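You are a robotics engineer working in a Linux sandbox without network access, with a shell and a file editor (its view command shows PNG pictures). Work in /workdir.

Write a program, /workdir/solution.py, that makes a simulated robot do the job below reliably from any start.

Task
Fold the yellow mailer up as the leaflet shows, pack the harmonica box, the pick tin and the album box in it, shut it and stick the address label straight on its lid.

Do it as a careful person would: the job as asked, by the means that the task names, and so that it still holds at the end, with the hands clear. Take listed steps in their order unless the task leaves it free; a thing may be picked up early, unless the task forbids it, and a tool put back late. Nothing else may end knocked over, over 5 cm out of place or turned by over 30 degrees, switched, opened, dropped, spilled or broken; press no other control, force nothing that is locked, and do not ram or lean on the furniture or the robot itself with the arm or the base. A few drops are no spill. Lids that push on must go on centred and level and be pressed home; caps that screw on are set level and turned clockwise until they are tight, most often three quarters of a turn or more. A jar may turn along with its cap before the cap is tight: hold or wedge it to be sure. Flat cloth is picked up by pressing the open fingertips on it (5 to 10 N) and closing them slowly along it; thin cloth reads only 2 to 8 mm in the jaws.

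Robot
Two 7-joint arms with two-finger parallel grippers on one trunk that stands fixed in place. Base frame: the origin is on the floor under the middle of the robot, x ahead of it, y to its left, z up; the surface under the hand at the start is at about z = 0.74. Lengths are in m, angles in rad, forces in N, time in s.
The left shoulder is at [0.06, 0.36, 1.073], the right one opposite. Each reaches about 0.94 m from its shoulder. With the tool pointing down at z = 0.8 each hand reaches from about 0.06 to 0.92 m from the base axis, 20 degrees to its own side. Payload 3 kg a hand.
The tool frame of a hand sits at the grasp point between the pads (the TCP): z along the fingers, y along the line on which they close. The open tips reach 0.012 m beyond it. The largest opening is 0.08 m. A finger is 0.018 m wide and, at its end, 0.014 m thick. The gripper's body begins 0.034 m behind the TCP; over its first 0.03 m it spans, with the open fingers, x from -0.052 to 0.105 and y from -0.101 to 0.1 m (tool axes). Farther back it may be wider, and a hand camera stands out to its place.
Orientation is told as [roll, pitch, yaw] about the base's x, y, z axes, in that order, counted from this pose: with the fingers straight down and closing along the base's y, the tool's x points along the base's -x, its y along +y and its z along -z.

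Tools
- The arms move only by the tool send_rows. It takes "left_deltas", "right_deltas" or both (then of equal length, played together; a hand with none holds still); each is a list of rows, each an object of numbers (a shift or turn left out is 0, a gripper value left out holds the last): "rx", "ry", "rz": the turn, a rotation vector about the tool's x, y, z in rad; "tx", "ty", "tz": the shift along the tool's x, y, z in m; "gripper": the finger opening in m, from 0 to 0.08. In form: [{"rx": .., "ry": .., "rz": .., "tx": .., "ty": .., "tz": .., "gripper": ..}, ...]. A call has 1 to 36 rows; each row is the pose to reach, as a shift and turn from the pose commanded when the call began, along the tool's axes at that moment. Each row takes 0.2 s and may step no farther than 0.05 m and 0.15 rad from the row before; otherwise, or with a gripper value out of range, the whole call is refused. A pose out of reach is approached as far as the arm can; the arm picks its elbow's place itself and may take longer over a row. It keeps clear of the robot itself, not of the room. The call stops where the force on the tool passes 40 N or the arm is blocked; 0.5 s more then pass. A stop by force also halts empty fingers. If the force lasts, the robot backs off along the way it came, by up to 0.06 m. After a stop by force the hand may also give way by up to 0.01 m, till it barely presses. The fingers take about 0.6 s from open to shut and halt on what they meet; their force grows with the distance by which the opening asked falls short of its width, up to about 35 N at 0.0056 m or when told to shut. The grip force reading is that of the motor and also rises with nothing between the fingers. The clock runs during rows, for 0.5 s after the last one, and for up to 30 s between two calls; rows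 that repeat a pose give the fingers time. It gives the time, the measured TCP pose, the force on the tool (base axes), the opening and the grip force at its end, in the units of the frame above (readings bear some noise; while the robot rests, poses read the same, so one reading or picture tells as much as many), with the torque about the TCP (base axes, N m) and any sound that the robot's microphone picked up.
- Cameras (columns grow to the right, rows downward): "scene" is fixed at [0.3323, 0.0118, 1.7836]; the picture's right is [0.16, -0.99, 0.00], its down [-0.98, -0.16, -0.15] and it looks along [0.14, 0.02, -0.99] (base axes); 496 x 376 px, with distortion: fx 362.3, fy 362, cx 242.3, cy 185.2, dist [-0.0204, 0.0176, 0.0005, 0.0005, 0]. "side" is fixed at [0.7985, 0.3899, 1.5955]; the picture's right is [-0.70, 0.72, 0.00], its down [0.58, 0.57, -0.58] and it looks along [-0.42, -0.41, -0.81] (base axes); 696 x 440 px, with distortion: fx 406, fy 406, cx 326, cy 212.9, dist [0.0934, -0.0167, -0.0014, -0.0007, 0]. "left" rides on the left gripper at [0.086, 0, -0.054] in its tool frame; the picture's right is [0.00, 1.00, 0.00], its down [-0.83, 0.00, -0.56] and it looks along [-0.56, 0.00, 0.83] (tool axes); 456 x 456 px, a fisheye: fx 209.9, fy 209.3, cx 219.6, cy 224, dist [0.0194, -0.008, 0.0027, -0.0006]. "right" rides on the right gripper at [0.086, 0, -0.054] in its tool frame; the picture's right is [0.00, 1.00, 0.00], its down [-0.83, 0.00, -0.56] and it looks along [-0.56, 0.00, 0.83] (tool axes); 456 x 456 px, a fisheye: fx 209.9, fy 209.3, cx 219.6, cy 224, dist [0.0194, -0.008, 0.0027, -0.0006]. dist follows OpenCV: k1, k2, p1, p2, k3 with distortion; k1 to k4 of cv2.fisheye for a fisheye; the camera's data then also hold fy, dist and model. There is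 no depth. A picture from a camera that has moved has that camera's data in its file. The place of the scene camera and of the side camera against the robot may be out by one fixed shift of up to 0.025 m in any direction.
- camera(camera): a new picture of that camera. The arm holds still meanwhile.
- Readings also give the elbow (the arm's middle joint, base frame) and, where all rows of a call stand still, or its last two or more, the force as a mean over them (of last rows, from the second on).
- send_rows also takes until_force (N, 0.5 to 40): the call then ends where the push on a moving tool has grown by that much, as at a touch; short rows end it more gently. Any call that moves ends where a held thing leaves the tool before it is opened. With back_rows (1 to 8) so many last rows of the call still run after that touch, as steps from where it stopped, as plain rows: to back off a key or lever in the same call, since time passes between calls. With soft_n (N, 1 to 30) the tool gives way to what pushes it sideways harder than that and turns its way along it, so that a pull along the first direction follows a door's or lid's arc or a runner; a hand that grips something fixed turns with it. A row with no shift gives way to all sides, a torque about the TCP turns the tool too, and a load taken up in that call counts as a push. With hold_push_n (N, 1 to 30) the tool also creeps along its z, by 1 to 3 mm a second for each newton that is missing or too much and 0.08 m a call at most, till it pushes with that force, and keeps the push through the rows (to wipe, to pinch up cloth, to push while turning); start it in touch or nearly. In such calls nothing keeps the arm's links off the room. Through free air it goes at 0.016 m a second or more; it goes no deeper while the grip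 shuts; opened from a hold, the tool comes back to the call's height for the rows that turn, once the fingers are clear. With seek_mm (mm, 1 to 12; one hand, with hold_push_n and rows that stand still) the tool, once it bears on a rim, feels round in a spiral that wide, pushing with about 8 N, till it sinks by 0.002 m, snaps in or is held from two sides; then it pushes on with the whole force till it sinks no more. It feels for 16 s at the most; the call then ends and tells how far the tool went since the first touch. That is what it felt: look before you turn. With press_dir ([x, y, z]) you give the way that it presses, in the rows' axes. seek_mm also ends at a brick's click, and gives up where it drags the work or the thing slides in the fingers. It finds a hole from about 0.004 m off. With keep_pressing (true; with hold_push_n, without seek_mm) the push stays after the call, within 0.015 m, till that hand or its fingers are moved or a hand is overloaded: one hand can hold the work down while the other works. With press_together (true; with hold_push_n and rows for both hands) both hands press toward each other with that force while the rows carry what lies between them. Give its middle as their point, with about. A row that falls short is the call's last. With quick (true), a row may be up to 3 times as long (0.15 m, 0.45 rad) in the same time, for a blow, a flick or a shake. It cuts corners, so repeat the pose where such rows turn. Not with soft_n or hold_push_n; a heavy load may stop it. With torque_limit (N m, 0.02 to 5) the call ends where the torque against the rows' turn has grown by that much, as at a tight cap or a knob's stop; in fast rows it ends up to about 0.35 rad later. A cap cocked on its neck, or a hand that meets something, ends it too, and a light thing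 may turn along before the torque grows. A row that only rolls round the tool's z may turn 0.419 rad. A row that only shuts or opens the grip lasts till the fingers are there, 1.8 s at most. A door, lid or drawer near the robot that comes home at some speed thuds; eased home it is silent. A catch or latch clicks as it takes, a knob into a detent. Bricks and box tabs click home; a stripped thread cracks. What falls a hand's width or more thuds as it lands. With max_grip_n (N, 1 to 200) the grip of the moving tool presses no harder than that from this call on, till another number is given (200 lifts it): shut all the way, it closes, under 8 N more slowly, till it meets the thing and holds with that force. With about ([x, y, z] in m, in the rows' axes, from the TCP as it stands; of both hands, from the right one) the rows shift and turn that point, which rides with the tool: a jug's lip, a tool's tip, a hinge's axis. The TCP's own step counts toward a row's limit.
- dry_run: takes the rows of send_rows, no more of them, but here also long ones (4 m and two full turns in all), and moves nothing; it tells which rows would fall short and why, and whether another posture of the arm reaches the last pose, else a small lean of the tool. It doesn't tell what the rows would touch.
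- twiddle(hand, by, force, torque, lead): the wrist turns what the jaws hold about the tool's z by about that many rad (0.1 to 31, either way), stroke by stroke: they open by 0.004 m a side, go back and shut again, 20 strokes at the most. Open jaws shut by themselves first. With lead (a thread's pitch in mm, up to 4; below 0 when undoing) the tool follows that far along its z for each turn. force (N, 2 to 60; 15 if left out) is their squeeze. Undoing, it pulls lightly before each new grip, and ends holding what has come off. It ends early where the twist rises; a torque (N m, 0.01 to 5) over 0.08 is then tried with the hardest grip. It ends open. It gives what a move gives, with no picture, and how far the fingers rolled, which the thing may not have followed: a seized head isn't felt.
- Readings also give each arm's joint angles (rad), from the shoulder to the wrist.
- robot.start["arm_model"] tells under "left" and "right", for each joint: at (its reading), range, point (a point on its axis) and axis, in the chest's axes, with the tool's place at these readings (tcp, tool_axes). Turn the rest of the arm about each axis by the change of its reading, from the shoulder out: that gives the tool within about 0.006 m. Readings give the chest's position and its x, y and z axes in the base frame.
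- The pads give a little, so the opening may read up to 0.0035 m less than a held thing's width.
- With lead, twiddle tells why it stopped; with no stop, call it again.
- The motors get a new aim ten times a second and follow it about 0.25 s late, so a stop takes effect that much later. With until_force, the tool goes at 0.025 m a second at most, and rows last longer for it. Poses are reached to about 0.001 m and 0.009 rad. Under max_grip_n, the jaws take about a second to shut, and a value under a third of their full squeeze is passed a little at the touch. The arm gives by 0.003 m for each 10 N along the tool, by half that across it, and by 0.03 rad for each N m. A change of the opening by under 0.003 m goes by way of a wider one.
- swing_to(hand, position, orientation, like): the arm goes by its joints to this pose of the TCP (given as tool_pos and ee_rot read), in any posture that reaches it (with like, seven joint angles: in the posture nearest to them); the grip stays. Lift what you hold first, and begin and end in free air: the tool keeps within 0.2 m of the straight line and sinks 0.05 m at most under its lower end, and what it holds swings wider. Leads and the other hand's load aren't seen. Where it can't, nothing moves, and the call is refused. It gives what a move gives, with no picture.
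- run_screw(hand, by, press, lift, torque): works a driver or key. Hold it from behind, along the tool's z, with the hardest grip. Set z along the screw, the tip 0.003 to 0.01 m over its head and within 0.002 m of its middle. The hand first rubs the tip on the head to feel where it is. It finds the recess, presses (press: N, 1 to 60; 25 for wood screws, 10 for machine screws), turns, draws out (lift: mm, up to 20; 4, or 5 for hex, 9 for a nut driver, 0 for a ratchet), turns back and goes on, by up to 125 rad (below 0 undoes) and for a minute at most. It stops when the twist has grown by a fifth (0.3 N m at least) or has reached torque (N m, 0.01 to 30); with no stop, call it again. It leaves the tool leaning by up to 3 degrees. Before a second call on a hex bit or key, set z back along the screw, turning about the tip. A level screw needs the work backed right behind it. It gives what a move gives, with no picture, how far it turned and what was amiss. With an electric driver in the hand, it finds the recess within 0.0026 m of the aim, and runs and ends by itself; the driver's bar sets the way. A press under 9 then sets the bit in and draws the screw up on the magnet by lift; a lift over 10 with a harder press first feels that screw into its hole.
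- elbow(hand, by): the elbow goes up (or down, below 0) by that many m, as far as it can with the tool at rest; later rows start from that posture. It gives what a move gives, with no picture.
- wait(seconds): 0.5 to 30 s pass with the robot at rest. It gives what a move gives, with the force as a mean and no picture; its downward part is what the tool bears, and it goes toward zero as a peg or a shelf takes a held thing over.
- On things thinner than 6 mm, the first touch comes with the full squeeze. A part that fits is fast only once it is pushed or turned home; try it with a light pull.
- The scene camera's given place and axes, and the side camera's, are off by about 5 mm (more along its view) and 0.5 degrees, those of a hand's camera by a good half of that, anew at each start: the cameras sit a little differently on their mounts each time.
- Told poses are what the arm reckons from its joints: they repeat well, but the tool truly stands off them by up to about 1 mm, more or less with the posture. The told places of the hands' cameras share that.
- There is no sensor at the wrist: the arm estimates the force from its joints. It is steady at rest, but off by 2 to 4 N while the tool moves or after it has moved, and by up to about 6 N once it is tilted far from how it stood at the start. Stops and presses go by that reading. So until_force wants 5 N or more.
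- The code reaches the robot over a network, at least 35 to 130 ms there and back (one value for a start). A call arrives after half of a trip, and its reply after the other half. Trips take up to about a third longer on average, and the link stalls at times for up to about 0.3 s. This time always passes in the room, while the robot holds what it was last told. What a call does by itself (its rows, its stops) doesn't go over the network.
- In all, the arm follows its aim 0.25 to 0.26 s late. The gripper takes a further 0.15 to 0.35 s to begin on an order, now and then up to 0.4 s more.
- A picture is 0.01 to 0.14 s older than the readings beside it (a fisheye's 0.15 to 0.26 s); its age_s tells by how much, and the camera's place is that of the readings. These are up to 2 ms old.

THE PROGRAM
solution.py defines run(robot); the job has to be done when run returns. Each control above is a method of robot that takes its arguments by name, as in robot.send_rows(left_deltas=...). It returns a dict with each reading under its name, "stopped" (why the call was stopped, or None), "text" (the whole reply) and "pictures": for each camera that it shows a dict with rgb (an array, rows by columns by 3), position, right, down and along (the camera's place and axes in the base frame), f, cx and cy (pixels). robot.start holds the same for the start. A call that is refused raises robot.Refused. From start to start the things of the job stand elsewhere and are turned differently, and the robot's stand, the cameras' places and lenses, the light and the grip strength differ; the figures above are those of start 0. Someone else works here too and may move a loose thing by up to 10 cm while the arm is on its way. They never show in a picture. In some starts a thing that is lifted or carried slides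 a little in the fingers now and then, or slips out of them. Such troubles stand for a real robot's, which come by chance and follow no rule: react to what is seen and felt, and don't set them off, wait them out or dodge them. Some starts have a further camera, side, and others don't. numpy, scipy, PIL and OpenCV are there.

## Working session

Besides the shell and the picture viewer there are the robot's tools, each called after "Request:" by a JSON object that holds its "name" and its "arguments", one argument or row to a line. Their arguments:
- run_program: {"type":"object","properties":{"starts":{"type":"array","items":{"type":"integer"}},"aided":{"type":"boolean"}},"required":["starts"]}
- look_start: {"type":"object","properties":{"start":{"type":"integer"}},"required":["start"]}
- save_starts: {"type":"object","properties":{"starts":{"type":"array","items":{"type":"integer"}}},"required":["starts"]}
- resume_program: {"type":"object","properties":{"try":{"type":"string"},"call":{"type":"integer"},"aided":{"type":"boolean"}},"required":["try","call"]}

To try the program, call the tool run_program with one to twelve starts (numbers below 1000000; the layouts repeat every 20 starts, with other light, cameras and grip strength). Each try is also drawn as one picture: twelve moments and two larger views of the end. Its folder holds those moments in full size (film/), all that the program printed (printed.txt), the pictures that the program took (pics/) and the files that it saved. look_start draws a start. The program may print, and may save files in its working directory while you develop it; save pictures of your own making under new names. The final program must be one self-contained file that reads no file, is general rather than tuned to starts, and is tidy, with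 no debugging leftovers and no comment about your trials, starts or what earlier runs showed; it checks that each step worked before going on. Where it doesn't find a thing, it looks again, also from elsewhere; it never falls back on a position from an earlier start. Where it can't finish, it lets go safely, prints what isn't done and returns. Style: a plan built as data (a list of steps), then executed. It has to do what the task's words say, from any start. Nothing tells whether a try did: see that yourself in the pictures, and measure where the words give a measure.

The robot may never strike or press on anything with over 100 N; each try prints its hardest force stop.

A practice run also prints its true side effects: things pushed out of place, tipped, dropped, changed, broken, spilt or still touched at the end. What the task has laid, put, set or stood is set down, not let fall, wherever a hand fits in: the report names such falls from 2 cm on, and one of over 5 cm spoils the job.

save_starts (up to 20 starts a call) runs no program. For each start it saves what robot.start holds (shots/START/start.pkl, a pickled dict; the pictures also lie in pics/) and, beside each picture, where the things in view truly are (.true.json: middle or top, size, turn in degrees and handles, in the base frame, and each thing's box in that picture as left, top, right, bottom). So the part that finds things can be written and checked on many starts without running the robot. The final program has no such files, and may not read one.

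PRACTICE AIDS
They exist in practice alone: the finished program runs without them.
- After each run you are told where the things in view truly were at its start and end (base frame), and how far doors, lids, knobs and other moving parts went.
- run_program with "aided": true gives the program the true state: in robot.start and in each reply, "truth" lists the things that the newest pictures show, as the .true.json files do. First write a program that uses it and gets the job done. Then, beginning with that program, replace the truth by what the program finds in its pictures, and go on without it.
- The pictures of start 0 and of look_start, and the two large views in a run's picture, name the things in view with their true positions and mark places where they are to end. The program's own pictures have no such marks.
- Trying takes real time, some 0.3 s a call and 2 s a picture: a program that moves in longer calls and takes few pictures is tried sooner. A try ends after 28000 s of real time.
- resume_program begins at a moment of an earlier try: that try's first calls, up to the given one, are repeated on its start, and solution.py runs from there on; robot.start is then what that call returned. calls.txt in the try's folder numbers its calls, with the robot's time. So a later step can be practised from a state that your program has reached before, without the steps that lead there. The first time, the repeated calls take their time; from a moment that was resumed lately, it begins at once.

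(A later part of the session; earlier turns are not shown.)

```bash
cd /workdir && for f in e4 e7 e9 e11 e12 e13 e14; do echo "--- $f"; cat src/$f.py; done; cat camt.py tools_truth.py mont.py go.sh lg.sh
```

```text
--- e4
def run(robot):
    b=Bot(robot); B=b.F=b.box(); b.angles(); home(b)
    if 'album box' in b.T: park(b,'album box',710,-270,270); park(b,'harmonica box',630,-280,270); home(b)
    front_wall(b,B,'right','left'); home(b)
    back_wall(b,b.box(),Frame(450,-10,180),'left','right')
--- e7
def run(robot,sim=False):
    b=Bot(robot); b.snap('left'); C=b.F=Frame(450,-10,180); h,w='left','right'
    if sim: home(b); fetch(b,b.box(),C,'left')
    else: b.cmd['left']=leaning(C,0,4)
    crease_back(b,C,'left','right'); back_wall(b,C,'left','right',153)
    B=b.F=b.box()
    b.move(left=[C((172,0,110),Ry(22)@down(0)),C((130,-150,160),down(0)),C((0,-200,160),down(-90)),C((-50,-150,160),down(180))],right=[W((450,-330,300),down(100)),W((450,-350,300),down(180))],grip={'left':60})
    b.snap('side'); B=b.F=b.box()
    hold_front(b,B,h,15); D=Frame(490,-20,-78)
    b.move(left=carry(B,D,lambda F:gripped(F,15,3),c=(0,0,0))+[gripped(D,15)],v=20,say='carry'); b.snap('side')
    B=b.F=b.box()
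    front_ear(b,B,h,w); back_ear(b,B,h,w); right_back(b,B,w); side_roll(b,B,h,w)
--- e9
def let_go(b,B,h):
    b.move(**{h:gripped(B,-1.5)},v=3,hold=3); b.move(grip={h:50},hold=3); b.move(**{h:[gripped(B,0,90),B((-250,-60,220),down(220))]},say='free'); home(b,[h])
def run(robot,sim=False):
    b=Bot(robot); b.snap('left'); C=b.F=b.box(); L,R='left','right'
    if not sim: b.move(left=C((172,0,150),Ry(22)@down(0)))
    home(b)
    b.move(right=C((200,100,170),Ry(22)@down(0)))
    front_set(b,C,R,L)
    b.move(right=C((200,100,170),Ry(22)@down(0))); home(b)
    b.move(left=[C((0,-200,200),down(-90)),C((-50,-150,160),down(180))])
    b.snap('side'); B=b.F=b.box()
    hold_front(b,B,L,3); D=Frame(490,-20,-90)
    b.move(left=carry(B,D,lambda F:gripped(F,8,3),c=(0,0,0))+[gripped(D,0)],v=20,say='carry'); let_go(b,D,L); b.snap('side')
    B=b.F=b.box(); M=B.side(-1); hold_front(b,M,R,0)
    front_ear(b,M,R,L); back_ear(b,M,R,L,35)
    b.move(left=M((250,0,200),Ry(20)@down(225))); home(b,[L]); let_go(b,M,R); hold_front(b,B,L,0)
    front_ear(b,B,L,R); back_ear(b,B,L,R,35)
    b.move(right=B((250,0,200),Ry(20)@down(225))); home(b,[R])
    hold_flap(b,M,R); let_go(b,B,L)
    side_roll(b,M,R,L)
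    b.move(grip={R:60},hold=3); b.move(right=[flap(M,90,0,300),M((-250,0,290),down(240))],left=M((220,-20,200),down(270)),say='free'); home(b)
    hold_flap(b,B,L,86,False); side_roll(b,B,L,R,-89.5,27)
    b.move(grip={L:60},hold=3); b.move(left=[flap(B,90,0,300),B((-250,0,290),down(240))],right=B((220,-20,200),down(270)),say='free'); home(b); b.snap('side')
--- e11
def put(b,name,B,x,y,cam,tilt,z,hgt,grip=6):
    t=b.T[name]; yaw=(t['yaw']-B.yaw-cam+90)%180-90+B.yaw+cam
    I=Frame(t['centre'][0]*1000,t['centre'][1]*1000,yaw); D=down(0); Q=Rx(tilt)@down(cam)
    b.move(right=[I((0,0,120),D),I((0,0,hgt-grip),D)],grip={'right':70},v=30)
    b.move(grip={'right':0},hold=4,say='grip'); g=b.last['right_gripper_width']*1000
    b.move(right=[I((0,0,115),D),B((x,y-75*np.tan(np.radians(tilt)),115),Q)],v=25,say='over'); b.wait(1); print('load',b.force('right'))
    b.move(right=B((x,y,z),Q),v=10,say='in')
    b.move(grip={'right':g+7},hold=4,say='drop'); b.move(right=B((x,y-90*np.tan(np.radians(tilt)),130),Q),v=20,say='out'); b.snap('right'); print(name,b.T[name]['centre'],b.T[name]['yaw'])
def run(robot,sim=False):
    b=Bot(robot); b.snap('side'); B=b.F=b.box(); L,R='left','right'; M=B.side(-1); home(b)
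    hold_flap(b,M,R,87,False); wing(b,M,R,L)
    b.move(grip={R:60},hold=3); b.move(right=[flap(M,90,0,300),M((-250,0,290),down(240))],say='free'); home(b)
    hold_flap(b,B,L,87,False); wing(b,B,L,R)
    b.move(right=[B((190,-125,170),down(-45)),B((40,-125,130),down(0))]); b.snap('side'); C=b.box()
    b.move(right=[mid(C.side(-1),0,40),mid(C.side(-1))],grip={R:44},v=20); b.move(grip={R:0},hold=4,say='pinch')
    b.move(right=mid(M),v=3)
    bend_lid(b,B,L); home(b,[L]); D=b.F=Frame(450,-60,0); M=D.side(-1)
    b.move(right=carry(B,D,lambda F:mid(F.side(-1),0,3),c=(0,0,0))+[mid(M)],v=20,say='carry')
    b.move(grip={R:30},hold=3); b.move(right=[mid(M,0,90),D((100,-200,200),down(-90))],say='free'); b.snap('side'); B=b.F=b.box()
    if not sim:
        b.snap('scene','right')
        put(b,'pick tin',B,25,0,-90,0,29.5,16); put(b,'album box',B,-25,2,-90,0,29.5,16); put(b,'harmonica box',B,0,0,0,13,40,20,8)
    b.snap('side'); B=b.F=b.box(); M=B.side(-1); pinch_mid(b,M,R); raise_lid(b,B,L)
    b.move(left=B((0,190,140),Rx(-50)@down(180)),v=8,say='backoff'); b.snap('side'); b.wait(10); b.snap('side','scene','right'); return
    b.move(grip={R:30},hold=3); b.move(right=[mid(M,0,35),D((30,-220,130),down(0))],say='free'); home(b,[R]); shut(b,B,L); home(b); b.snap('side','scene')
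--- e12
def run(robot,sim=False):
    b=Bot(robot); b.snap('side'); B=b.F=b.box(); L,R='left','right'; M=B.side(-1)
    if sim: home(b); b.move(left=B((0,190,140),Rx(-50)@down(180)))
    else: b.move(grip={R:30},hold=3); b.move(right=[mid(M,0,35),B((30,-220,130),down(0))],say='free')
    b.move(right=W((450,-400,260),down(-90)))
    shut(b,B,L,R); home(b); b.snap('side','scene')
--- e13
def lab(b):
    t=b.T['address label']; print('label',t['centre'],t['yaw'],t['tilt'],t['foot_top_z'],t['size'],'address label' in b.fresh)
def run(robot,sim=False):
    b=Bot(robot); L,R='left','right'; home(b); b.snap('scene'); B=b.box(); t=b.T['address label']; A=b.F=Frame(t['centre'][0]*1000,t['centre'][1]*1000,t['yaw'])
    def P(y,z,p=32,g=None): return A((0,y,z),Rx(90-p)@down(180),(0,0,6),g)
    b.move(left=[A((0,-80,190),down(180)),P(-90,120,50)],grip={L:30})
    b.move(left=[P(-66,84),P(-35,76)],v=8,say='near'); b.snap(L); lab(b)
    b.move(grip={L:0},hold=4,say='pinch'); print(b.last['left_gripper_width']); b.snap(L); lab(b)
    b.move(left=[P(-40,90)],v=3,say='peel'); b.snap(L); lab(b)
    b.move(left=[P(-45,115)],v=3,say='peel'); b.snap(L); lab(b)
    b.move(left=[P(-50,160)],v=5,say='lift'); b.snap(L); lab(b)
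    b.move(left=[P(-50,160,5)],v=5,say='level'); b.snap(L,'scene'); lab(b); print(b.last['left_gripper_width'],b.last['left_joint angles'])
--- e14
def run(robot,sim=False):
    b=Bot(robot); L,R='left','right'; home(b)
    b.move(left=W((450,220,320),down(180)),right=W((450,-220,320),down(180)),grip={L:0,R:0},hold=2); b.snap(L,R); B=b.box(); c=B.o+B.R@[0,50,0]-[0,0,740]
    H={h:W((450,330*s,260),down(180)) for h,s in ((L,1),(R,-1))}
    b.move(left=W(c+[0,70,210],down(90)),right=H[R],hold=2); b.snap(L)
    b.move(left=W(c+[70,20,210],down(0)),hold=2); b.snap(L)
    b.move(left=[W((480,250,260),down(90)),H[L]])
    b.move(right=W(c+[0,-70,210],down(-90)),hold=2); b.snap(R)
    b.move(right=W(c+[70,-20,210],down(0)),hold=2); b.snap(R)
    b.move(right=[W((480,-250,260),down(-90))])
    t=b.T['address label']; A=Frame(t['centre'][0]*1000,t['centre'][1]*1000,t['yaw'])
    b.move(left=A((0,0,140),down(-90)),hold=2); b.snap(L); b.move(left=H[L])
    for n in ('harmonica box','pick tin','album box'):
        t=b.T[n]; I=Frame(t['centre'][0]*1000,t['centre'][1]*1000,(t['yaw']-170)%180+170)
        b.move(right=I((0,0,80),down(0)),grip={R:75},hold=2); b.snap(R)
    json.dump(b.T,open('truth.json','w'))
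import numpy as np, cv2, json
def load(f):
    c=json.load(open(f[:-4]+'.json')); c['rgb']=cv2.imread(f)[:,:,::-1]; return c
def project(c,P):
    P=np.asarray(P,float); d=P-np.array(c['position'])
    x,y,z=d@np.array(c['right']),d@np.array(c['down']),d@np.array(c['along'])
    k=c['dist']
    if c['model']=='fisheye':
        r=np.hypot(x,y)+1e-12; t=np.arctan2(r,z); t2=t*t
        s=t*(1+t2*(k[0]+t2*(k[1]+t2*(k[2]+t2*k[3]))))/r
        s=np.where(t<1.5,s,1e3)
        u,v=x*s,y*s
    else:
        z=np.maximum(z,1e-3); a,b=x/z,y/z; r2=np.minimum(a*a+b*b,2); s=1+r2*(k[0]+r2*(k[1]+r2*k[4]))
        u=a*s+2*k[2]*a*b+k[3]*(r2+2*a*a); v=b*s+k[2]*(r2+2*b*b)+2*k[3]*a*b
    return np.stack([c['cx']+c['f']*u,c['cy']+c['fy']*v],-1)
def rect(c,o,ex,ey,xr,yr,res):
    X,Y=np.meshgrid(np.arange(xr[0],xr[1],res),np.arange(yr[1],yr[0],-res))
    P=np.array(o)+X[...,None]*np.array(ex)+Y[...,None]*np.array(ey)
    uv=project(c,P).astype(np.float32)
    return cv2.remap(np.ascontiguousarray(c['rgb']),uv[...,0],uv[...,1],cv2.INTER_CUBIC)
def grid(im,xr,yr,res,gain=1.3,st=0.02):
    im=np.clip(im*gain,0,255).astype(np.uint8)
    for x in np.arange(-0.3,0.35,st):
        u=int(round((x-xr[0])/res))
        for y in np.arange(-0.3,0.35,st):
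            v=int(round((yr[1]-y)/res)); cv2.drawMarker(im,(u,v),(255,0,255),0,4)
        cv2.putText(im,'%d'%round(x*1000),(u-12,12),0,0.35,(0,255,255))
    for y in np.arange(-0.3,0.35,st):
        v=int(round((yr[1]-y)/res)); cv2.putText(im,'%d'%round(y*1000),(2,v+4),0,0.35,(0,255,255))
    return im
import json,glob,pickle
def truth(s):
    T={}
    for f in glob.glob(f'/workdir/shots/{s}/pics/*.true.json'):
        for t in json.load(open(f))['things']:
            T[t['name']]=t
    return T
def start(s): return pickle.load(open(f'/workdir/shots/{s}/start.pkl','rb'))
import sys,cv2,numpy as np,glob,os
def mont(files,out,cols=4,h=456,rot=False):
    ims=[]
    for f in files:
        im=cv2.imread(f)
        if rot and ('left' in f or 'right' in f): im=im[::-1,::-1].copy()
        im=cv2.resize(im,(int(im.shape[1]*h/im.shape[0]),h),interpolation=cv2.INTER_CUBIC)
        cv2.putText(im,os.path.basename(f)[:-4],(3,14),0,0.5,(0,255,255),1); ims.append(im)
    w=max(i.shape[1] for i in ims)
    ims=[np.pad(i,((0,0),(0,w-i.shape[1]),(0,0))) for i in ims]
    while len(ims)%cols: ims.append(ims[0]*0)
    cv2.imwrite(out,np.vstack([np.hstack(ims[i:i+cols]) for i in range(0,len(ims),cols)]))
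if __name__=='__main__':
    mont(sys.argv[3:],'/workdir/v/m.png',int(sys.argv[1]),int(sys.argv[2]),True)
#!/bin/bash
# go.sh FILE 'Sim args' 'after code' : x0+FILE -> solution.py, run on own model
cat /workdir/src/x0.py /workdir/src/s1.py /workdir/src/$1 > /workdir/solution.py; mkdir -p /tmp/w; cd /tmp/w; rm -f replies.jsonl
[ -z "$2" ] && exit
python3 -c "
import sys; sys.path.insert(0,'/workdir')
from sim import *; import solution as S
s=Sim($2); S.${4:-run(s)}
$3"; cat log.txt
#!/bin/bash
cat $(/workdir/last.sh $1)/log.txt; date +%T
```

```bash
cd /workdir && cat sim.py arm.py barm.py
```

```text
"own rough model of blank + two hands; same API as the robot (aided)."
import numpy as np, mujoco, cv2, sys
from scipy.spatial.transform import Rotation as Rot
from scipy.spatial import ConvexHull
sys.path.insert(0,'/workdir'); import arm
R0=np.diag([-1.,1,-1]); HANDS=('left','right')
def rect(x0,x1,y0,y1): return [(x0,y0),(x1,y0),(x1,y1),(x0,y1)]
P={'base':(None,(0,0),None,rect(-79,79,-56.5,56.5),0),
 'fw':('base',(0,-56.5),(-1,0),rect(-85,85,-127.5,-56.5),170),'bw':('base',(0,56.5),(1,0),rect(-85,85,56.5,127.5),170),
 'l':('bw',(0,127.5),(1,0),rect(-77,77,127.5,237),154),
 'tf':('l',(0,237),(1,0),rect(-70,70,237,301),144)}
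FULL={'fw':'front wall','bw':'back wall','l':'lid','tf':'tuck flap'}
for c,n,s in (('r','right',1),('l','left',-1)):
    m=lambda L,t=1:[(s*x,t*y) for x,y in L]
    ear=[(85,59.5),(137,59.5),(137,110),(112,124),(85,126)]
    P[c+'fe']=('fw',(s*85,-90),(0,-s),m(ear,-1),66); P[c+'be']=('bw',(s*85,90),(0,-s),m(ear),66)
    P[c+'ow']=('base',(s*88,0),(0,-s),m(rect(89.5,159.3,-57,57)),113)
    P[c+'wt']=(c+'ow',(s*159.3,0),(0,-s),m(rect(159.3,166.2,-54,54)),108)
    P[c+'iw']=(c+'wt',(s*166.2,0),(0,-s),m(rect(166.2,235.5,-52,52)),106)
    P[c+'lw']=('l',(s*77,180),(0,-s),m([(77,131),(100,137),(120,150),(133,165),(138,177),(138,209),(77,230)]),99)
    for k,v in dict(fe='front ear',be='back ear',ow='outer wall',wt='wall top',iw='inner wall',lw='lid wing').items(): FULL[c+k]=n+' '+v
EXTRA={'base':[rect(s*79,s*84.9,*y) for s in (1,-1) for y in ((-56.5,-41),(-18,18),(41,56.5))]}
for c,s in (('r',1),('l',-1)): EXTRA[c+'iw']=[rect(s*235.5,s*238.5,t*21,t*39) for t in (1,-1)]
def box(x0,x1,y0,y1,z0,z1): return [(x,y,z) for x in (x0,x1) for y in (y0,y1) for z in (z0,z1)]
HG={'body':box(-21,21,-101,101,-105,-34),'flange':box(-32,32,-32,32,-112,-90),'block':box(-52,-21,-17,17,-85,-45),'cam':box(80,116,-16,16,-88,-51),'stalk':box(25,85,-8,8,-95,-74),
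    'wrist':[(45*np.cos(a),45*np.sin(a),z) for a in np.arange(0,6.28,.785) for z in (-112,-250)]}
def finger(s): return {'pad':box(-8.5,8.5,0,s*6,-6,11),'tip':[(x*a,s*y,z) for x in (-1,1) for a,y,z in ((8.4,1,11),(7.5,1,12),(7.5,12.5,12),(9,14,10),(9,14,-7),(8.4,1,-7))],
    'shank':[(x*a,s*y,z) for x in (-1,1) for a,y,z in ((9,1,-7),(9,14,-7),(10,26,-22),(10.5,26,-34),(10.5,2,-34))]}
def f3(v): return ' '.join('%.5f'%(x/1000) for x in np.ravel(v))
class Sim:
    class Refused(Exception): pass
    def __init__(s,x=450,y=0,yaw=0,ang={},rest={},k=0.0065,keep=.56,mu=0.55,mup=.5,rho=165,hands=None,err=(0,0,0),lock=(),load=0):
        s.V={}; s.keep=keep; s.err=err; s.k=k
        def geom(n,V,att):
            s.V[n]=V=np.array(V,float); lo,hi=V.min(0),V.max(0)
            if ((V==lo)|(V==hi)).all(): return '<geom name="%s" type="box" pos="%s" size="%s" %s/>'%(n,f3((lo+hi)/2),f3((hi-lo)/2),att)
            return '<geom name="%s" type="mesh" mesh="%s" %s/>'%(n,n,att)
        def body(n):
            par,piv,ax,poly,L=P[n]
            j='<freejoint/>' if par is None else '<joint name="%s" pos="%s" axis="%d %d 0" stiffness="%f" damping="%f" armature="2e-5" solreffriction="0.004 1" solimpfriction=".9999 .9999 .001" range="-170 175"/>'%(n,f3([*piv,0]),*ax,k*L,k*L*.03)
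            return '<body name="%s">%s%s%s</body>'%(n,j,''.join(geom(n+'#'*i,[(a,b,z) for a,b in pl for z in (-1.5,1.5)],'density="%f" friction="%f"'%(rho,mup)) for i,pl in enumerate([poly]+(EXTRA.get(n,[]) if n=='base' or n[0] not in lock else []))),''.join(body(c) for c in P if P[c][0]==n))
        H=''
        for h in 'LR':
            att='contype="2" conaffinity="1" mass="0.01" priority="2" friction="%f"'
            H+='<body name="%s" gravcomp="1"><inertial pos="0 0 0" mass="3" diaginertia=".03 .03 .03"/>'%h+''.join('<joint name="%s%d" type="slide" axis="%s" stiffness="3000" damping="300"/>'%(h,i,a) for i,a in enumerate(('1 0 0','0 1 0','0 0 1')))+'<joint type="ball" stiffness="33" damping="3.3"/>'
            H+=''.join(geom(h+n,V,att%.5) for n,V in HG.items())
            for t,sg in (('+',1),('-',-1)):
                H+='<body gravcomp="1"><joint name="%s%s" type="slide" axis="0 %d 0" armature="1" damping="250" range="0 .04"/>'%(h,t,sg)+''.join(geom(h+n+t,V,att%(1. if n=='pad' else mu)) for n,V in finger(sg).items())+'</body>'
            H+='</body>'
        B=body('base')
        xml='<mujoco><option timestep="0.002" integrator="implicitfast" cone="elliptic" impratio="10"/><default><geom solref="0.008 1" solimp=".98 .998 .0005"/></default><asset>%s</asset><worldbody><geom name="table" type="plane" size="2 2 1" pos="0 0 .74" friction=".4" priority="1"/>%s%s</worldbody><equality>%s</equality><actuator>%s</actuator></mujoco>'%(
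            ''.join('<mesh name="%s" vertex="%s"/>'%(n,f3(V)) for n,V in s.V.items()),B,H,''.join('<joint joint1="%s+" joint2="%s-" solref=".005 1" solimp=".99 .999 .001"/>'%(h,h) for h in 'LR'),
            ''.join('<position joint="%s%s" kp="12500" forcerange="-35 35"/>'%(h,t) for h in 'LR' for t in '+-'))
        s.m=m=mujoco.MjModel.from_xml_string(xml); s.d=d=mujoco.MjData(m)
        m.body_mass[1]+=load/1000
        s.names=[n for n in P if n!='base']; s.adr=np.array([m.joint(n).qposadr[0] for n in s.names]); s.locked=set(lock)
        d.qpos[:3]=x/1000,y/1000,.7415; d.qpos[3:7]=np.cos(np.radians(yaw)/2),0,0,np.sin(np.radians(yaw)/2)
        for n,a in zip(s.names,s.adr): d.qpos[a]=np.radians(ang.get(n,0)); m.qpos_spring[a]=np.radians(ang.get(n,0))*.9
        s.jid=np.array([m.joint(n).id for n in s.names]); s.dof=m.jnt_dofadr[s.jid]; s.L=np.array([P[n][4] for n in s.names]); s.top=np.maximum(.21,np.abs(d.qpos[s.adr])/.58)
        s.ha={h:m.joint(h[0].upper()+'0').qposadr[0] for h in HANDS}; s.g={h:.08 for h in HANDS}
        s.cmd={'left':(np.array([480,300,1050.]),R0),'right':(np.array([480,-300,1050.]),R0)}
        s.q={h:arm.walk(h,np.array([0.082,-0.208,0.08,2.29,0.019,1.058,0.152]),*s.cmd[h])[0] for h in HANDS}
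        for h in HANDS:
            s.aim(h,*s.cmd[h]); a=s.ha[h]; d.qpos[a:a+7]=m.qpos_spring[a:a+7]; d.qpos[a+7:a+9]=.04
        s.gn=[m.geom(i).name.rstrip('#') for i in range(m.ngeom)]; s.touch={}; s.n=0; s.film=[]; s.warn=[]; s.hull={}; s.kin=True; s.every=None
        s.step(50); s.start=s.reply()
    def aim(s,h,p,R):
        a=s.ha[h]; s.m.qpos_spring[a:a+3]=p/1000; s.m.qpos_spring[a+3:a+7]=np.roll(Rot.from_matrix(R).as_quat(),1)
        i=2*HANDS.index(h); s.d.ctrl[i:i+2]=s.g[h]/2 if s.g[h]>0 else -.003
    def step(s,n):
        m,d=s.m,s.d; f=np.zeros(6)
        for _ in range(n//10):
            mujoco.mj_step(m,d,10)
            q=d.qpos[s.adr]; r=m.qpos_spring[s.adr]; e=q-r
            s.top=np.maximum(s.top,np.abs(q)); k=s.k*s.L*(.21/s.top)**.9
            ex=np.sign(q)*np.maximum(s.keep*np.abs(q)-.092,0)-r
            m.qpos_spring[s.adr]=r+(np.where(ex*q>0,ex,0)-np.sign(r)*np.maximum(np.abs(r)-1.5*np.maximum(q*np.sign(r),0)-.09,0))*.02/1.5
            m.jnt_stiffness[s.jid]=k; m.dof_frictionloss[s.dof]=k*.058*s.top*(s.top>.22); m.dof_damping[s.dof]=k*.03
            for c in 'lr':
                I=[s.names.index(c+t) for t in ('ow','wt','iw')]; a=np.degrees(q[I])
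                if c not in s.locked and abs(a[0]-90)<6 and abs(a.sum()-270)<3 and abs(a[1]-90)<8:
                    s.locked.add(c); s.touch['CLICK'+c]=1
                if c in s.locked: m.qpos_spring[s.adr[I]]=np.pi/2; m.jnt_stiffness[s.jid[I]]=8; m.dof_damping[s.dof[I]]=.1
        T={}
        for i,(a,b) in enumerate(d.contact.geom[:d.ncon]):
            a,b=sorted((s.gn[a],s.gn[b]))
            if b=='table' and a[0] not in 'LR' or a=='table': continue
            mujoco.mj_contactForce(m,d,i,f); a=a[0]+'f' if a[1:4] in ('tip','pad') else a[0]+'sh' if a[1:4]=='sha' else a; T[a+':'+b]=T.get(a+':'+b,0)+f[0]
        for k,v in T.items(): s.touch[k]=max(s.touch.get(k,0),v)
    def F(s,h): a=s.ha[h]; return 3000*(s.d.qpos[a:a+3]-s.m.qpos_spring[a:a+3])
    def angles(s): return {n:round(float(np.degrees(s.d.qpos[a])),1) for n,a in zip(s.names,s.adr)}
    def reply(s,stopped=None):
        d=s.d; r=dict(time_s=d.time,stopped=stopped,text=stopped or 'time_s',pictures={c:None for c in ('left','right','scene','side')})
        for h in HANDS:
            a=s.ha[h]; R=Rot.from_quat(np.roll(d.qpos[a+3:a+7],-1)).as_matrix()
            r.update({h+'_tool_pos':list(d.qpos[a:a+3]),h+'_ee_rot':list(Rot.from_matrix(R@R0).as_euler('xyz')),h+'_ft_force':list(s.F(h)),h+'_gripper_width':round(float(d.qpos[a+7:a+9].sum()),4),h+'_joint angles':list(s.q[h]),h+'_grip_force':abs(float(d.actuator_force[2*HANDS.index(h)]))})
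        R=Rot.from_quat(np.roll(d.qpos[3:7],-1)).as_matrix()
        r['truth']=[dict(name='yellow mailer',centre=[round(float(v),4) for v in d.qpos[:3]+np.r_[s.err[:2],0]/1000],yaw=round(float(np.degrees(np.arctan2(R[1,0],R[0,0])))+s.err[2],1),tilt=round(float(np.degrees(np.arccos(min(1,R[2,2]))))))]+[dict(name='yellow mailer '+FULL[n],now=v) for n,v in s.angles().items()]
        r['touch']={k:round(float(v),1) for k,v in s.touch.items() if v>(5 if k[1:3]=='f:' else .15 if k[0] in 'LRC' else 999 if len(s.locked)==2 and not {'l','tf','llw','rlw'}&set(k.split(':')) else 6 if len(s.locked)<2 else 3) and not (k[1:] in ('f:fw','f:tf') and v>50)}; s.touch={}
        return r
    def send_rows(s,left_deltas=None,right_deltas=None,**k):
        s.n+=1; D={h:r for h,r in (('left',left_deltas),('right',right_deltas)) if r}; c0=dict(s.cmd); G=(999,); E=0; stop=None
        for h in D:
            if 'max_grip_n' in k: i=2*HANDS.index(h); s.m.actuator_forcerange[i:i+2,0]=-min(35,k['max_grip_n'])
        for i in range(len(list(D.values())[0])):
            old=dict(s.cmd)
            for h,r in D.items():
                r=r[i]; p,R=c0[h]; s.cmd[h]=(p+R@[r.get(a,0)*1000 for a in ('tx','ty','tz')],R@Rot.from_rotvec([r.get(a,0) for a in ('rx','ry','rz')]).as_matrix()); s.g[h]=r.get('gripper',s.g[h])
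                if s.kin: s.q[h],e=arm.ik(h,s.q[h],*s.cmd[h]); E=max(E,e)
            if s.kin: G=min(G,arm.gap(s.q['left'],s.q['right'])+(i,))
            rv={h:Rot.from_matrix(old[h][1].T@s.cmd[h][1]).as_rotvec() for h in D}
            for t in (.25,.5,.75,1):
                for h in D: s.aim(h,old[h][0]+(s.cmd[h][0]-old[h][0])*t,old[h][1]@Rot.from_rotvec(rv[h]*t).as_matrix())
                s.step(30 if t in (.25,.75) else 20)
            if s.every and i%s.every==0: s.shot('%d.%d'%(s.n,i))
            for h in HANDS:
                a=s.m.joint(h[0].upper()+'0').dofadr[0]
                if np.linalg.norm(s.d.qfrc_constraint[a:a+3])>40: stop='FORCE STOP %s row %d'%(h,i)
            if stop:
                for h in HANDS: a=s.ha[h]; s.cmd[h]=(s.d.qpos[a:a+3]*1000,s.cmd[h][1]); s.aim(h,*s.cmd[h])
                break
        for _ in range(5): s.step(50)
        r=s.reply(stop)
        if G[0]<15 or E>1: r['touch']['KIN']=(G,round(float(E),1))
        return r
    def swing_to(s,hand,position,orientation,like):
        s.n+=1; q1=arm.ik(hand,like,np.array(position)*1000,Rot.from_euler('xyz',orientation).as_matrix()@R0,it=100)[0]; q0=s.q[hand]
        for t in np.linspace(0,1,60): s.cmd[hand]=arm.fk(hand,q0+(q1-q0)*t); s.aim(hand,*s.cmd[hand]); s.step(20)
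        s.q[hand]=q1; s.step(200); return s.reply()
    def camera(s,camera): s.n+=1; s.shot(str(s.n)); return s.reply()
    def wait(s,seconds):
        s.n+=1
        for _ in range(int(seconds*5)): s.step(100)
        return s.reply()
    def shot(s,tag): s.film.append((tag,s.d.xpos.copy(),s.d.xmat.copy()))
    def draw(s,fr,az,el,sc=1.0,W=400,Hh=330,c=(0,20,90)):
        "view in the box frame of the first picture; az=-90 looks from the front"
        tag,xp,xm=fr; Rb=s.film[0][2][1].reshape(3,3); Rb=Rot.from_euler('z',np.arctan2(Rb[1,0],Rb[0,0])).as_matrix(); o=s.film[0][1][1]*1000
        a,e=np.radians([az,el]); w=np.array([np.cos(a)*np.cos(e),np.sin(a)*np.cos(e),np.sin(e)]); u=np.array([-np.sin(a),np.cos(a),0]); M=np.array([u,-np.cross(w,u),w])
        im=np.full((Hh,W,3),235,np.uint8); Z=np.full((Hh,W),-1e9); ID=np.zeros((Hh,W),int); YY,XX=np.mgrid[:Hh,:W]
        for gi,(n,V) in enumerate(s.V.items()):
            b=s.m.geom(n).bodyid[0]; X=((V@xm[b].reshape(3,3).T+xp[b]*1000-o)@Rb-c)@M.T*sc+[W/2,Hh/2,0]
            if n not in s.hull: s.hull[n]=ConvexHull(V).simplices
            col=np.array((230,150,120) if n[0]=='L' else (130,130,240) if n[0]=='R' else (60,200,240))
            for t in s.hull[n]:
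                T=X[t]; N=np.cross(T[1]-T[0],T[2]-T[0]); N/=np.linalg.norm(N)+1e-9
                if N@(T[0]-X.mean(0))<0: N=-N
                if N[2]<.02: continue
                k=np.zeros((Hh,W),np.uint8); cv2.fillConvexPoly(k,np.round(T[:,:2]).astype(np.int32),1); yy,xx=np.nonzero(k)
                z=np.clip(T[0,2]-(N[0]*(xx-T[0,0])+N[1]*(yy-T[0,1]))/N[2],T[:,2].min(),T[:,2].max()); g=z>Z[yy,xx]; yy,xx=yy[g],xx[g]
                Z[yy,xx]=z[g]; ID[yy,xx]=gi+1; im[yy,xx]=col*(.6+.4*max(0,N@[.4,-.5,.77]))
        im[1:,1:][(ID[1:,1:]!=ID[:-1,1:])|(ID[1:,1:]!=ID[1:,:-1])]=40
        if el==0: im[int(Hh/2+(c[2]+1.5)*sc):]//=2
        cv2.putText(im,tag,(3,12),0,.45,(0,0,0)); im[:,-1]=0; return im
    def sheet(s,views,cols=4,sel=None,**k):
        ims=[s.draw(f,*v,**k) for f in (s.film if sel is None else [s.film[i] for i in sel]) for v in views]
        while len(ims)%cols: ims.append(ims[0]*0)
        cv2.imwrite('/workdir/v/m.png',np.vstack([np.hstack(ims[i:i+cols]) for i in range(0,len(ims),cols)]))
"Franka model (mm). Left arm is the mirror image of the right, with equal joint readings."
import numpy as np
from scipy.spatial.transform import Rotation as Rot
LO=np.array([-2.862,-1.728,-2.862,0.105,-2.862,-0.576,-3.648]); HI=np.array([2.862,1.728,2.862,3.037,2.862,3.124,2.077])
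MIR=np.diag([1.,-1,1])
DH=[(0,0,0),(0,0,-1),(0,316,1),(82.5,0,1),(-82.5,384,-1),(0,0,1),(88,0,1)]
SG=np.array([1,1,1,-1,1,-1,1.]); OF=np.array([0,0,0,0,0,np.pi,np.pi/4])
def frames(q):
    t=SG*q+OF; p=np.array([60,-360,1073.]); R=np.eye(3); F=[]
    for (a,d,al),x in zip(DH,t):
        p=p+R[:,0]*a
        if al: R=R@np.array([[1,0,0],[0,0,-al],[0,al,0]])
        p=p+R[:,2]*d; c,s=np.cos(x),np.sin(x); R=R@np.array([[c,-s,0],[s,c,0],[0,0,1]]); F.append((p,R))
    c,s=np.cos(.75*np.pi),np.sin(.75*np.pi)
    F.append((p+R[:,2]*207,R@np.array([[c,-s,0],[s,c,0],[0,0,1]])))
    return F
def mirror(h,p,R): return (p,R) if h=='right' else (MIR@p,MIR@R@MIR)
def fk(h,q): return mirror(h,*frames(q)[-1])
REST=np.array([0.1,-0.2,0.1,2.35,0,1.0,-0.785])
def ik(h,q,p,R,it=30,pull=0.0):
    p,R=mirror(h,p,R); q=np.array(q,float)
    for _ in range(it):
        F=frames(q); e=np.r_[(p-F[-1][0])/1000,Rot.from_matrix(R@F[-1][1].T).as_rotvec()*0.3]
        if np.abs(e).max()<2e-5 and _>0: break
        J=np.array([np.r_[np.cross(f[1][:,2],F[-1][0]-f[0])/1000,f[1][:,2]*0.3]*g for f,g in zip(F,SG)]).T
        w=np.ones(7)
        for k in range(2):
            Ji=w[:,None]*J.T@np.linalg.inv(J*w@J.T+1e-5*np.eye(6)); dq=Ji@e
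            if _==0: dq+=(np.eye(7)-Ji@J)@(w*pull*(REST-q)*[1,1,1,1,1,1,0])
            bad=((q+dq>HI)|(q+dq<LO))
            if not bad.any(): break
            w[bad]=1e-3
        q=np.clip(q+dq*min(1,0.2/(np.abs(dq).max()+1e-9)),LO,HI)
    return q,np.abs(e).max()*1000
def line(a,b,r0,r1,n): return [(*(np.array(a)+(np.array(b)-np.array(a))*t),r0+(r1-r0)*t) for t in np.linspace(0,1,n)]
SPH={1:line((0,0,-60),(0,0,70),60,60,3)+line((0,-60,0),(0,-200,0),60,58,4),
 2:line((0,0,-110),(82,50,0),58,56,4),
 3:line((0,0,55),(-82,110,0),56,58,4),
 4:line((0,0,-260),(0,35,-195),56,50,3)+line((0,62,-165),(0,92,-70),36,30,5)+[(0,80,-25,45),(0,72,0,50)],
 5:line((0,0,-20),(0,0,12),48,46,2)+line((88,-30,0),(88,45,0),46,46,4)+[(45,15,8,48)],
 6:[(0,0,70,45),(0,0,90,45),(40,40,82,26),(55,55,82,22)],
 7:line((0,-80,-84),(0,80,-84),24,24,9)+line((0,-82,-54),(0,82,-54),22,22,9)+line((0,0,-25),(0,0,0),24,14,3)+[(97,0,-70,23),(65,0,-82,9),(45,0,-88,9),(-38,0,-56,19),(-38,0,-74,19),(0,0,-100,33)]}
def spheres(h,q):
    F=frames(np.array(q)); P=[];r=[];L=[]
    for k,S in SPH.items():
        S=np.array(S,float); P.append(F[k][0]+S[:,:3]@F[k][1].T); r+=list(S[:,3]); L+=[k+1]*len(S)
    P=np.vstack(P); return (P if h=='right' else P@MIR),np.array(r),np.array(L)
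def gap(ql,qr):
    A,a,la=spheres('left',ql); B,b,lb=spheres('right',qr)
    D=np.linalg.norm(A[:,None]-B,axis=2)-a[:,None]-b; i,j=np.unravel_index(D.argmin(),D.shape); return round(D[i,j]),int(la[i]),int(lb[j])
def walk(h,q,p,R,n=25,pull=0.0):
    p0,R0=fk(h,q); rv=Rot.from_matrix(R0.T@R).as_rotvec()
    for t in np.linspace(0,1,n+1)[1:]: q,e=ik(h,q,p0+(p-p0)*t,R0@Rot.from_rotvec(rv*t).as_matrix(),pull=pull)
    return q,e
"batch arm model; rec() records the rows of a stage, scan() tests them at many box poses"
import numpy as np, arm
from scipy.spatial.transform import Rotation as Rot
from arm import LO,HI,MIR,DH,SG,OF,SPH
def frames(q):
    t=SG*q+OF; n=len(q); p=np.tile([60,-360,1073.],(n,1)); x,y,z=[np.tile(v,(n,1)) for v in np.eye(3)]; P=[];R=[]
    for (a,d,al),u in zip(DH+[(0,207,0)],[*t.T,np.full(n,.75*np.pi)]):
        p=p+x*a
        if al: y,z=al*z,-al*y
        p=p+z*d; c,s=np.cos(u)[:,None],np.sin(u)[:,None]; x,y=c*x+s*y,c*y-s*x; P.append(p); R.append(np.stack([x,y,z],-1))
    return np.stack(P,1),np.stack(R,1)
def ik(h,q,p,R,it=3):
    if h=='left': p,R=p@MIR,MIR@R@MIR
    for k in range(it+1):
        P,F=frames(q); e=np.c_[(p-P[:,7])/1000,np.cross(F[:,7],R,axis=1).sum(2)*.15]
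        if k==it or np.abs(e).max()<2e-4: break
        Z=F[:,:7,:,2]*SG[:,None]; J=np.concatenate([np.cross(Z,P[:,7:]-P[:,:7])/1000,Z*.3],2)
        dq=(J@np.linalg.solve(J.transpose(0,2,1)@J+1e-5*np.eye(6),e[...,None]))[...,0]
        q=q+dq*np.minimum(1,.4/(np.abs(dq).max(1,keepdims=True)+1e-9))
    return q,np.abs(e).max(1)*1000
S=np.array([(k,*s) for k,L in SPH.items() for s in L],float); SK=S[:,0].astype(int)
def spheres(h,q):
    P,F=frames(q); X=P[:,SK]+(F[:,SK]@S[:,1:4,None])[...,0]; return X if h=='right' else X@MIR
def gap(ql,qr):
    A,B=spheres('left',ql),spheres('right',qr)
    D=np.sqrt(np.maximum((A*A).sum(2)[:,:,None]+(B*B).sum(2)[:,None]-2*A@B.transpose(0,2,1),0))-S[:,4,None]-S[:,4]
    k=D.reshape(len(A),-1).argmin(1); return D.min((1,2)),(SK[k//len(S)]+1)*10+SK[k%len(S)]+1
def swivel(q,deg):
    "same tool pose, elbow turned outward by deg"
    q=np.array([q],float); P,F=frames(q); p,R=P[:,7],F[:,7]
    def ang(q):
        P,_=frames(q); a=P[0,5]-P[0,0]; a/=np.linalg.norm(a); e=P[0,3]-P[0,0]; o=np.cross(a,[0,0,1.]); o/=np.linalg.norm(o); return np.degrees(np.arctan2(e@o,e@np.cross(o,a)))
    for _ in range(400):
        d=deg-ang(q)
        if abs(d)<.5: break
        P,F=frames(q); Z=F[0,:7,:,2]*SG[:,None]; J=np.c_[np.cross(Z,P[0,7]-P[0,:7])/1000,Z]; n=np.linalg.svd(J.T)[2][-1]*.02
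        if (ang(q+n)-ang(q))*d<0: n=-n
        q=ik('right',q+n,p,R)[0]
    return q[0]
R0=np.diag([-1.,1,-1]); HANDS=('left','right')
Q0=arm.walk('right',np.array([0.082,-0.208,0.08,2.29,0.019,1.058,0.152]),np.array([450,-330,1012.]),R0)[0]
class Rec:
    "fake robot that only records poses"
    def __init__(s):
        s.cmd={h:arm.fk(h,Q0) for h in HANDS}; s.rows=[]; s.n=0; s.start=s.reply()
    def reply(s):
        d=dict(stopped=None,text='time_s',pictures={c:None for c in ('left','right','scene','side')},truth=[dict(name='yellow mailer',centre=[0,0,.7415],yaw=0,tilt=0)])
        for h in HANDS: d.update({h+'_tool_pos':list(s.cmd[h][0]/1000),h+'_ee_rot':list(Rot.from_matrix(s.cmd[h][1]@R0).as_euler('xyz')),h+'_ft_force':[0,0,0],h+'_gripper_width':.08,h+'_grip_force':0})
        return d
    def send_rows(s,left_deltas=None,right_deltas=None,**k):
        s.n+=1; D={h:r for h,r in (('left',left_deltas),('right',right_deltas)) if r}; c0=dict(s.cmd)
        for i in range(len(list(D.values())[0])):
            for h,r in D.items():
                r=r[i]; p,R=c0[h]; s.cmd[h]=(p+R@[r.get(a,0)*1000 for a in ('tx','ty','tz')],R@Rot.from_rotvec([r.get(a,0) for a in ('rx','ry','rz')]).as_matrix())
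            if not s.rows or any(np.abs(s.cmd[h][0]-s.rows[-1][1][h][0]).max()>8 or np.abs(s.cmd[h][1]-s.rows[-1][1][h][1]).max()>.03 for h in HANDS): s.rows.append((s.n,dict(s.cmd)))
        return s.reply()
    def camera(s,camera): s.n+=1; return s.reply()
    def wait(s,seconds): s.n+=1; return s.reply()
def scan(recs,sw=(0,)):
    "-> per (rec,swivel): gap, links, call, min q6, call, limit margin, joint, call, elbow |y|"
    L=[r.rows for r in recs for _ in sw]; q0=np.array([swivel(Q0,a) for a in sw]*len(recs)); q={h:q0 for h in HANDS}; n=len(L)
    O=np.zeros((n,9)); O[:,[0,3,5]]=999
    for i in range(max(map(len,L))):
        row=[r[min(i,len(r)-1)] for r in L]; c=np.array([r[0] for r in row])
        for h in HANDS:
            q[h],e=ik(h,q[h],np.array([r[1][h][0] for r in row]),np.array([r[1][h][1] for r in row])); sg=1 if h=='right' else -1
            k=q[h][:,5]<O[:,3]; O[k,3:5]=np.c_[q[h][:,5],c*sg][k]
            m=np.minimum(q[h]-LO,HI-q[h]); m[e>5]=-9; k=m.min(1)<O[:,5]; O[k,5:8]=np.c_[m.min(1),m.argmin(1)+1,c*sg][k]
            O[:,8]=np.maximum(O[:,8],-frames(q[h])[0][:,3,1])
        g,l=gap(q['left'],q['right']); k=g<O[:,0]; O[k,:3]=np.c_[g,l,c][k]
    return O.reshape(len(recs),len(sw),9)
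def show(O,tags):
    for t,o in zip(tags,O): print('%-18s'%str(t),' | '.join('gap%4d (%d)@%-3d q6 %5.2f@%-4d lim %5.2f j%d@%-4d e%d'%tuple(v) for v in o))
```

```bash
cd /workdir && ls runs/029_start0 runs/029_start0/pics; cat runs/029_start0/truth.json | head -c 3500; grep '>>' runs/029*/log.txt runs/030*/log.txt | cut -c1-260
```

```text
runs/029_start0:
calls.txt
film
film.png
log.txt
pics
printed.txt
replies.jsonl
solution.py
truth.json

runs/029_start0/pics:
000_left.json
000_left.png
000_right.json
000_right.png
000_scene.json
000_scene.png
000_side.json
000_side.png
004_left.json
004_left.png
005_right.json
005_right.png
008_left.json
008_left.png
010_left.json
010_left.png
014_right.json
014_right.png
017_right.json
017_right.png
020_left.json
020_left.png
024_right.json
024_right.png
027_right.json
027_right.png
029_right.json
029_right.png
{"yellow mailer": {"name": "yellow mailer", "centre": [0.486, 0.079, 0.742], "size": [0.176, 0.113, 0.003], "yaw": 138.0, "tilt": 0, "foot_top_z": [0.74, 0.743]}, "harmonica box": {"name": "harmonica box", "centre": [0.305, -0.247, 0.75], "size": [0.106, 0.032, 0.02], "yaw": 3.0, "tilt": 0, "foot_top_z": [0.74, 0.76]}, "yellow mailer inside": {"name": "yellow mailer inside", "top": [0.483, 0.076, 0.743], "size": [0.132, 0.086], "yaw": 138.0}, "pick tin": {"name": "pick tin", "centre": [0.629, -0.18, 0.748], "size": [0.058, 0.044, 0.016], "yaw": 91.0, "tilt": 0, "foot_top_z": [0.74, 0.756]}, "album box": {"name": "album box", "centre": [0.439, -0.325, 0.748], "size": [0.085, 0.04, 0.016], "yaw": 93.0, "tilt": 0, "foot_top_z": [0.74, 0.756]}, "address label": {"name": "address label", "centre": [0.527, 0.345, 0.815], "size": [0.062, 0.088, 0.0], "yaw": -90.0, "tilt": 0, "foot_top_z": [0.814, 0.816]}, "yellow mailer right front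 ear": {"name": "yellow mailer right front ear", "centre": [0.465, 0.22, 0.742], "handles": [[0.448, 0.23, 0.742]], "moves": "turns", "axis": [0.67, 0.74, 0.0], "pivot": [0.485, 0.205, 0.742], "now": -0.0, "shut_open": [90.0, 0.0]}, "yellow mailer front wall": {"name": "yellow mailer front wall", "centre": [0.548, 0.147, 0.742], "moves": "turns", "axis": [0.74, -0.67, 0.0], "pivot": [0.524, 0.121, 0.742], "now": -0.0, "shut_open": [90.0, 0.0]}, "yellow mailer right outer wall": {"name": "yellow mailer right outer wall", "centre": [0.394, 0.162, 0.742], "moves": "turns", "axis": [0.67, 0.74, 0.0], "pivot": [0.421, 0.138, 0.742], "now": 0.0, "shut_open": [90.0, 0.0]}, "label feeder": {"name": "label feeder", "centre": [0.566, 0.345, 0.777], "size": [0.12, 0.118, 0.075], "yaw": -90.0, "tilt": 0, "foot_top_z": [0.74, 0.815]}, "yellow mailer right wall top": {"name": "yellow mailer right wall top", "centre": [0.365, 0.188, 0.742], "moves": "turns", "axis": [0.67, 0.74, 0.0], "pivot": [0.368, 0.186, 0.742], "now": -0.0, "shut_open": [90.0, 0.0]}, "yellow mailer right inner wall": {"name": "yellow mailer right inner wall", "centre": [0.337, 0.214, 0.742], "handles": [[0.317, 0.232, 0.742]], "moves": "turns", "axis": [0.67, 0.74, 0.0], "pivot": [0.363, 0.191, 0.742], "now": -0.0, "shut_open": [90.0, 0.0]}, "yellow mailer right back ear": {"name": "yellow mailer right back ear", "centre": [0.344, 0.086, 0.742], "handles": [[0.332, 0.102, 0.742]], "moves": "turns", "axis": [0.67, 0.74, 0.0], "pivot": [0.361, 0.067, 0.742], "now": -0.0, "shut_open": [90.0, 0.0]}, "yellow mailer left front ear": {"name": "yellow mailer left front ear", "centre": [0.628, 0.072, 0.742], "handles": [[0.64, 0.056, 0.742]], "moves": "turns", "axis": [-0.67, -0.74, 0.0], "pivot": [0.611, 0.091, 0.742], "now":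 -0.0, "shut_open": [90.0, 0.0]}, "yellow mailer back wall": {"name": "yellow mailer back wall", "centre": [0.424, 0.011, 0.742], "moves": "turns", "axis": [-0.74, 0.67, 0.0], "pivot": [0.448, 0.037, 0.742], "now": -0.0, "shut_open": [90.0, 0.0]}, "yellow mailer left outer wall": {"name": "yellow mailer left outer wall", "centre": [0.578, -0.004, 0.742], "moves": "turns", "axis": [-0.67, -0.74, 0.0], "pivot": [0.551, 0.02, 0.742], "now": 0.0, "shut_open": [90.0, 0.0]}, "folded blue t-shirt": {"name": "folded blue t-shirt", "centre": [0.4, 0.51, 0.771], "size": [0.189, 0.229, 0.021], "yaw": -89.0, "tilt": 0, "foot_top_z": [0.761, 0.782]}, "yellow mailer left lid wing": {"name": "yellow mailer left lid wing", "centre": [0.44, -0.125, 0.742], "handleruns/029_start4/log.txt:   >> ['right hand out of reach, approached as far as the arm can: row 6 (row 6: joint 4 at its end (1 is at the shoulder); short by 0.029 m and 0.122 rad)']
runs/030_start17/log.txt:   >> ['right hand out of reach, approached as far as the arm can: row 14 (row 14: joint 4 at its end (1 is at the shoulder); short by 0.003 m and 0.035 rad)']
runs/030_start19/log.txt:   >> ['right hand out of reach, approached as far as the arm can: row 6 (row 6: joint 4 at its end (1 is at the shoulder); short by 0.007 m and 0.0 rad)']
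```

```bash
cd /workdir && python3 mont.py 5 380 $(ls runs/029_start0/pics/0[0-9][0-9]_*.png | grep -v 000_) && cat runs/029_start4/log.txt | tail -8; cat runs/029_start0/pics/004_left.json
```

```text
  # 5 box=(411,-15,0)/-78/0
21  r e(28,-8,0) F(0,1,0)
   >> ['right hand out of reach, approached as far as the arm can: row 6 (row 6: joint 4 at its end (1 is at the shoulder); short by 0.029 m and 0.122 rad)']
{"position": [0.3628, 0.2198, 1.1266], "right": [-0.0028, 1.0, 0.0003], "down": [0.8244, 0.0022, 0.566], "along": [0.566, 0.0019, -0.8244], "f": 209.9, "cx": 219.6, "cy": 224.0, "fy": 209.3, "dist": [0.0194, -0.008, 0.0027, -0.0006], "model": "fisheye", "age_s": 0.178}
```

View /workdir/v/m.png

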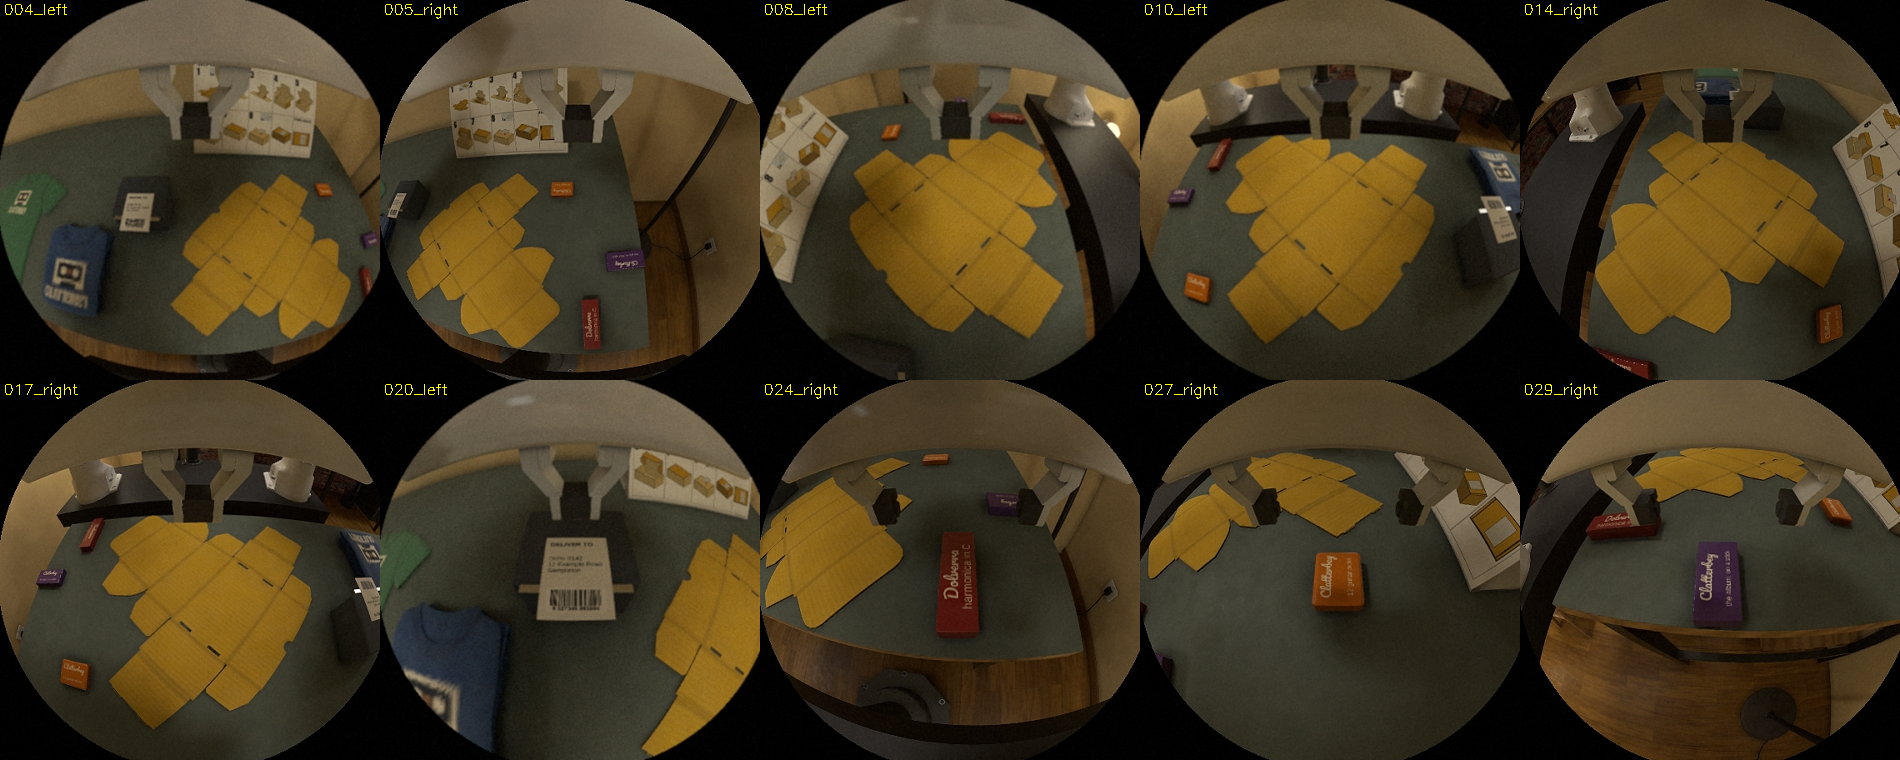

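```bash
cd /workdir && python3 mont.py 7 260 $(for s in 0 1 2 3 4 5 6 7 8 9; do echo runs/029_start$s/pics/005_right.png; done; for s in 10 11 12 13 14 15 16 17 18 19; do echo runs/030_start$s/pics/005_right.png; done)
```

```text
[ WARN:0@0.077] global loadsave.cpp:275 findDecoder imread_('runs/029_start6/pics/005_right.png'): can't open/read file: check file path/integrity
Traceback (most recent call last):
  File "/workdir/mont.py", line 14, in <module>
    mont(sys.argv[3:],'/workdir/v/m.png',int(sys.argv[1]),int(sys.argv[2]),True)
    ~~~~^^^^^^^^^^^^^^^^^^^^^^^^^^^^^^^^^^^^^^^^^^^^^^^^^^^^^^^^^^^^^^^^^^^^^^^^
  File "/workdir/mont.py", line 6, in mont
    if rot and ('left' in f or 'right' in f): im=im[::-1,::-1].copy()
                                                 ~~^^^^^^^^^^^
TypeError: 'NoneType' object is not subscriptable
```

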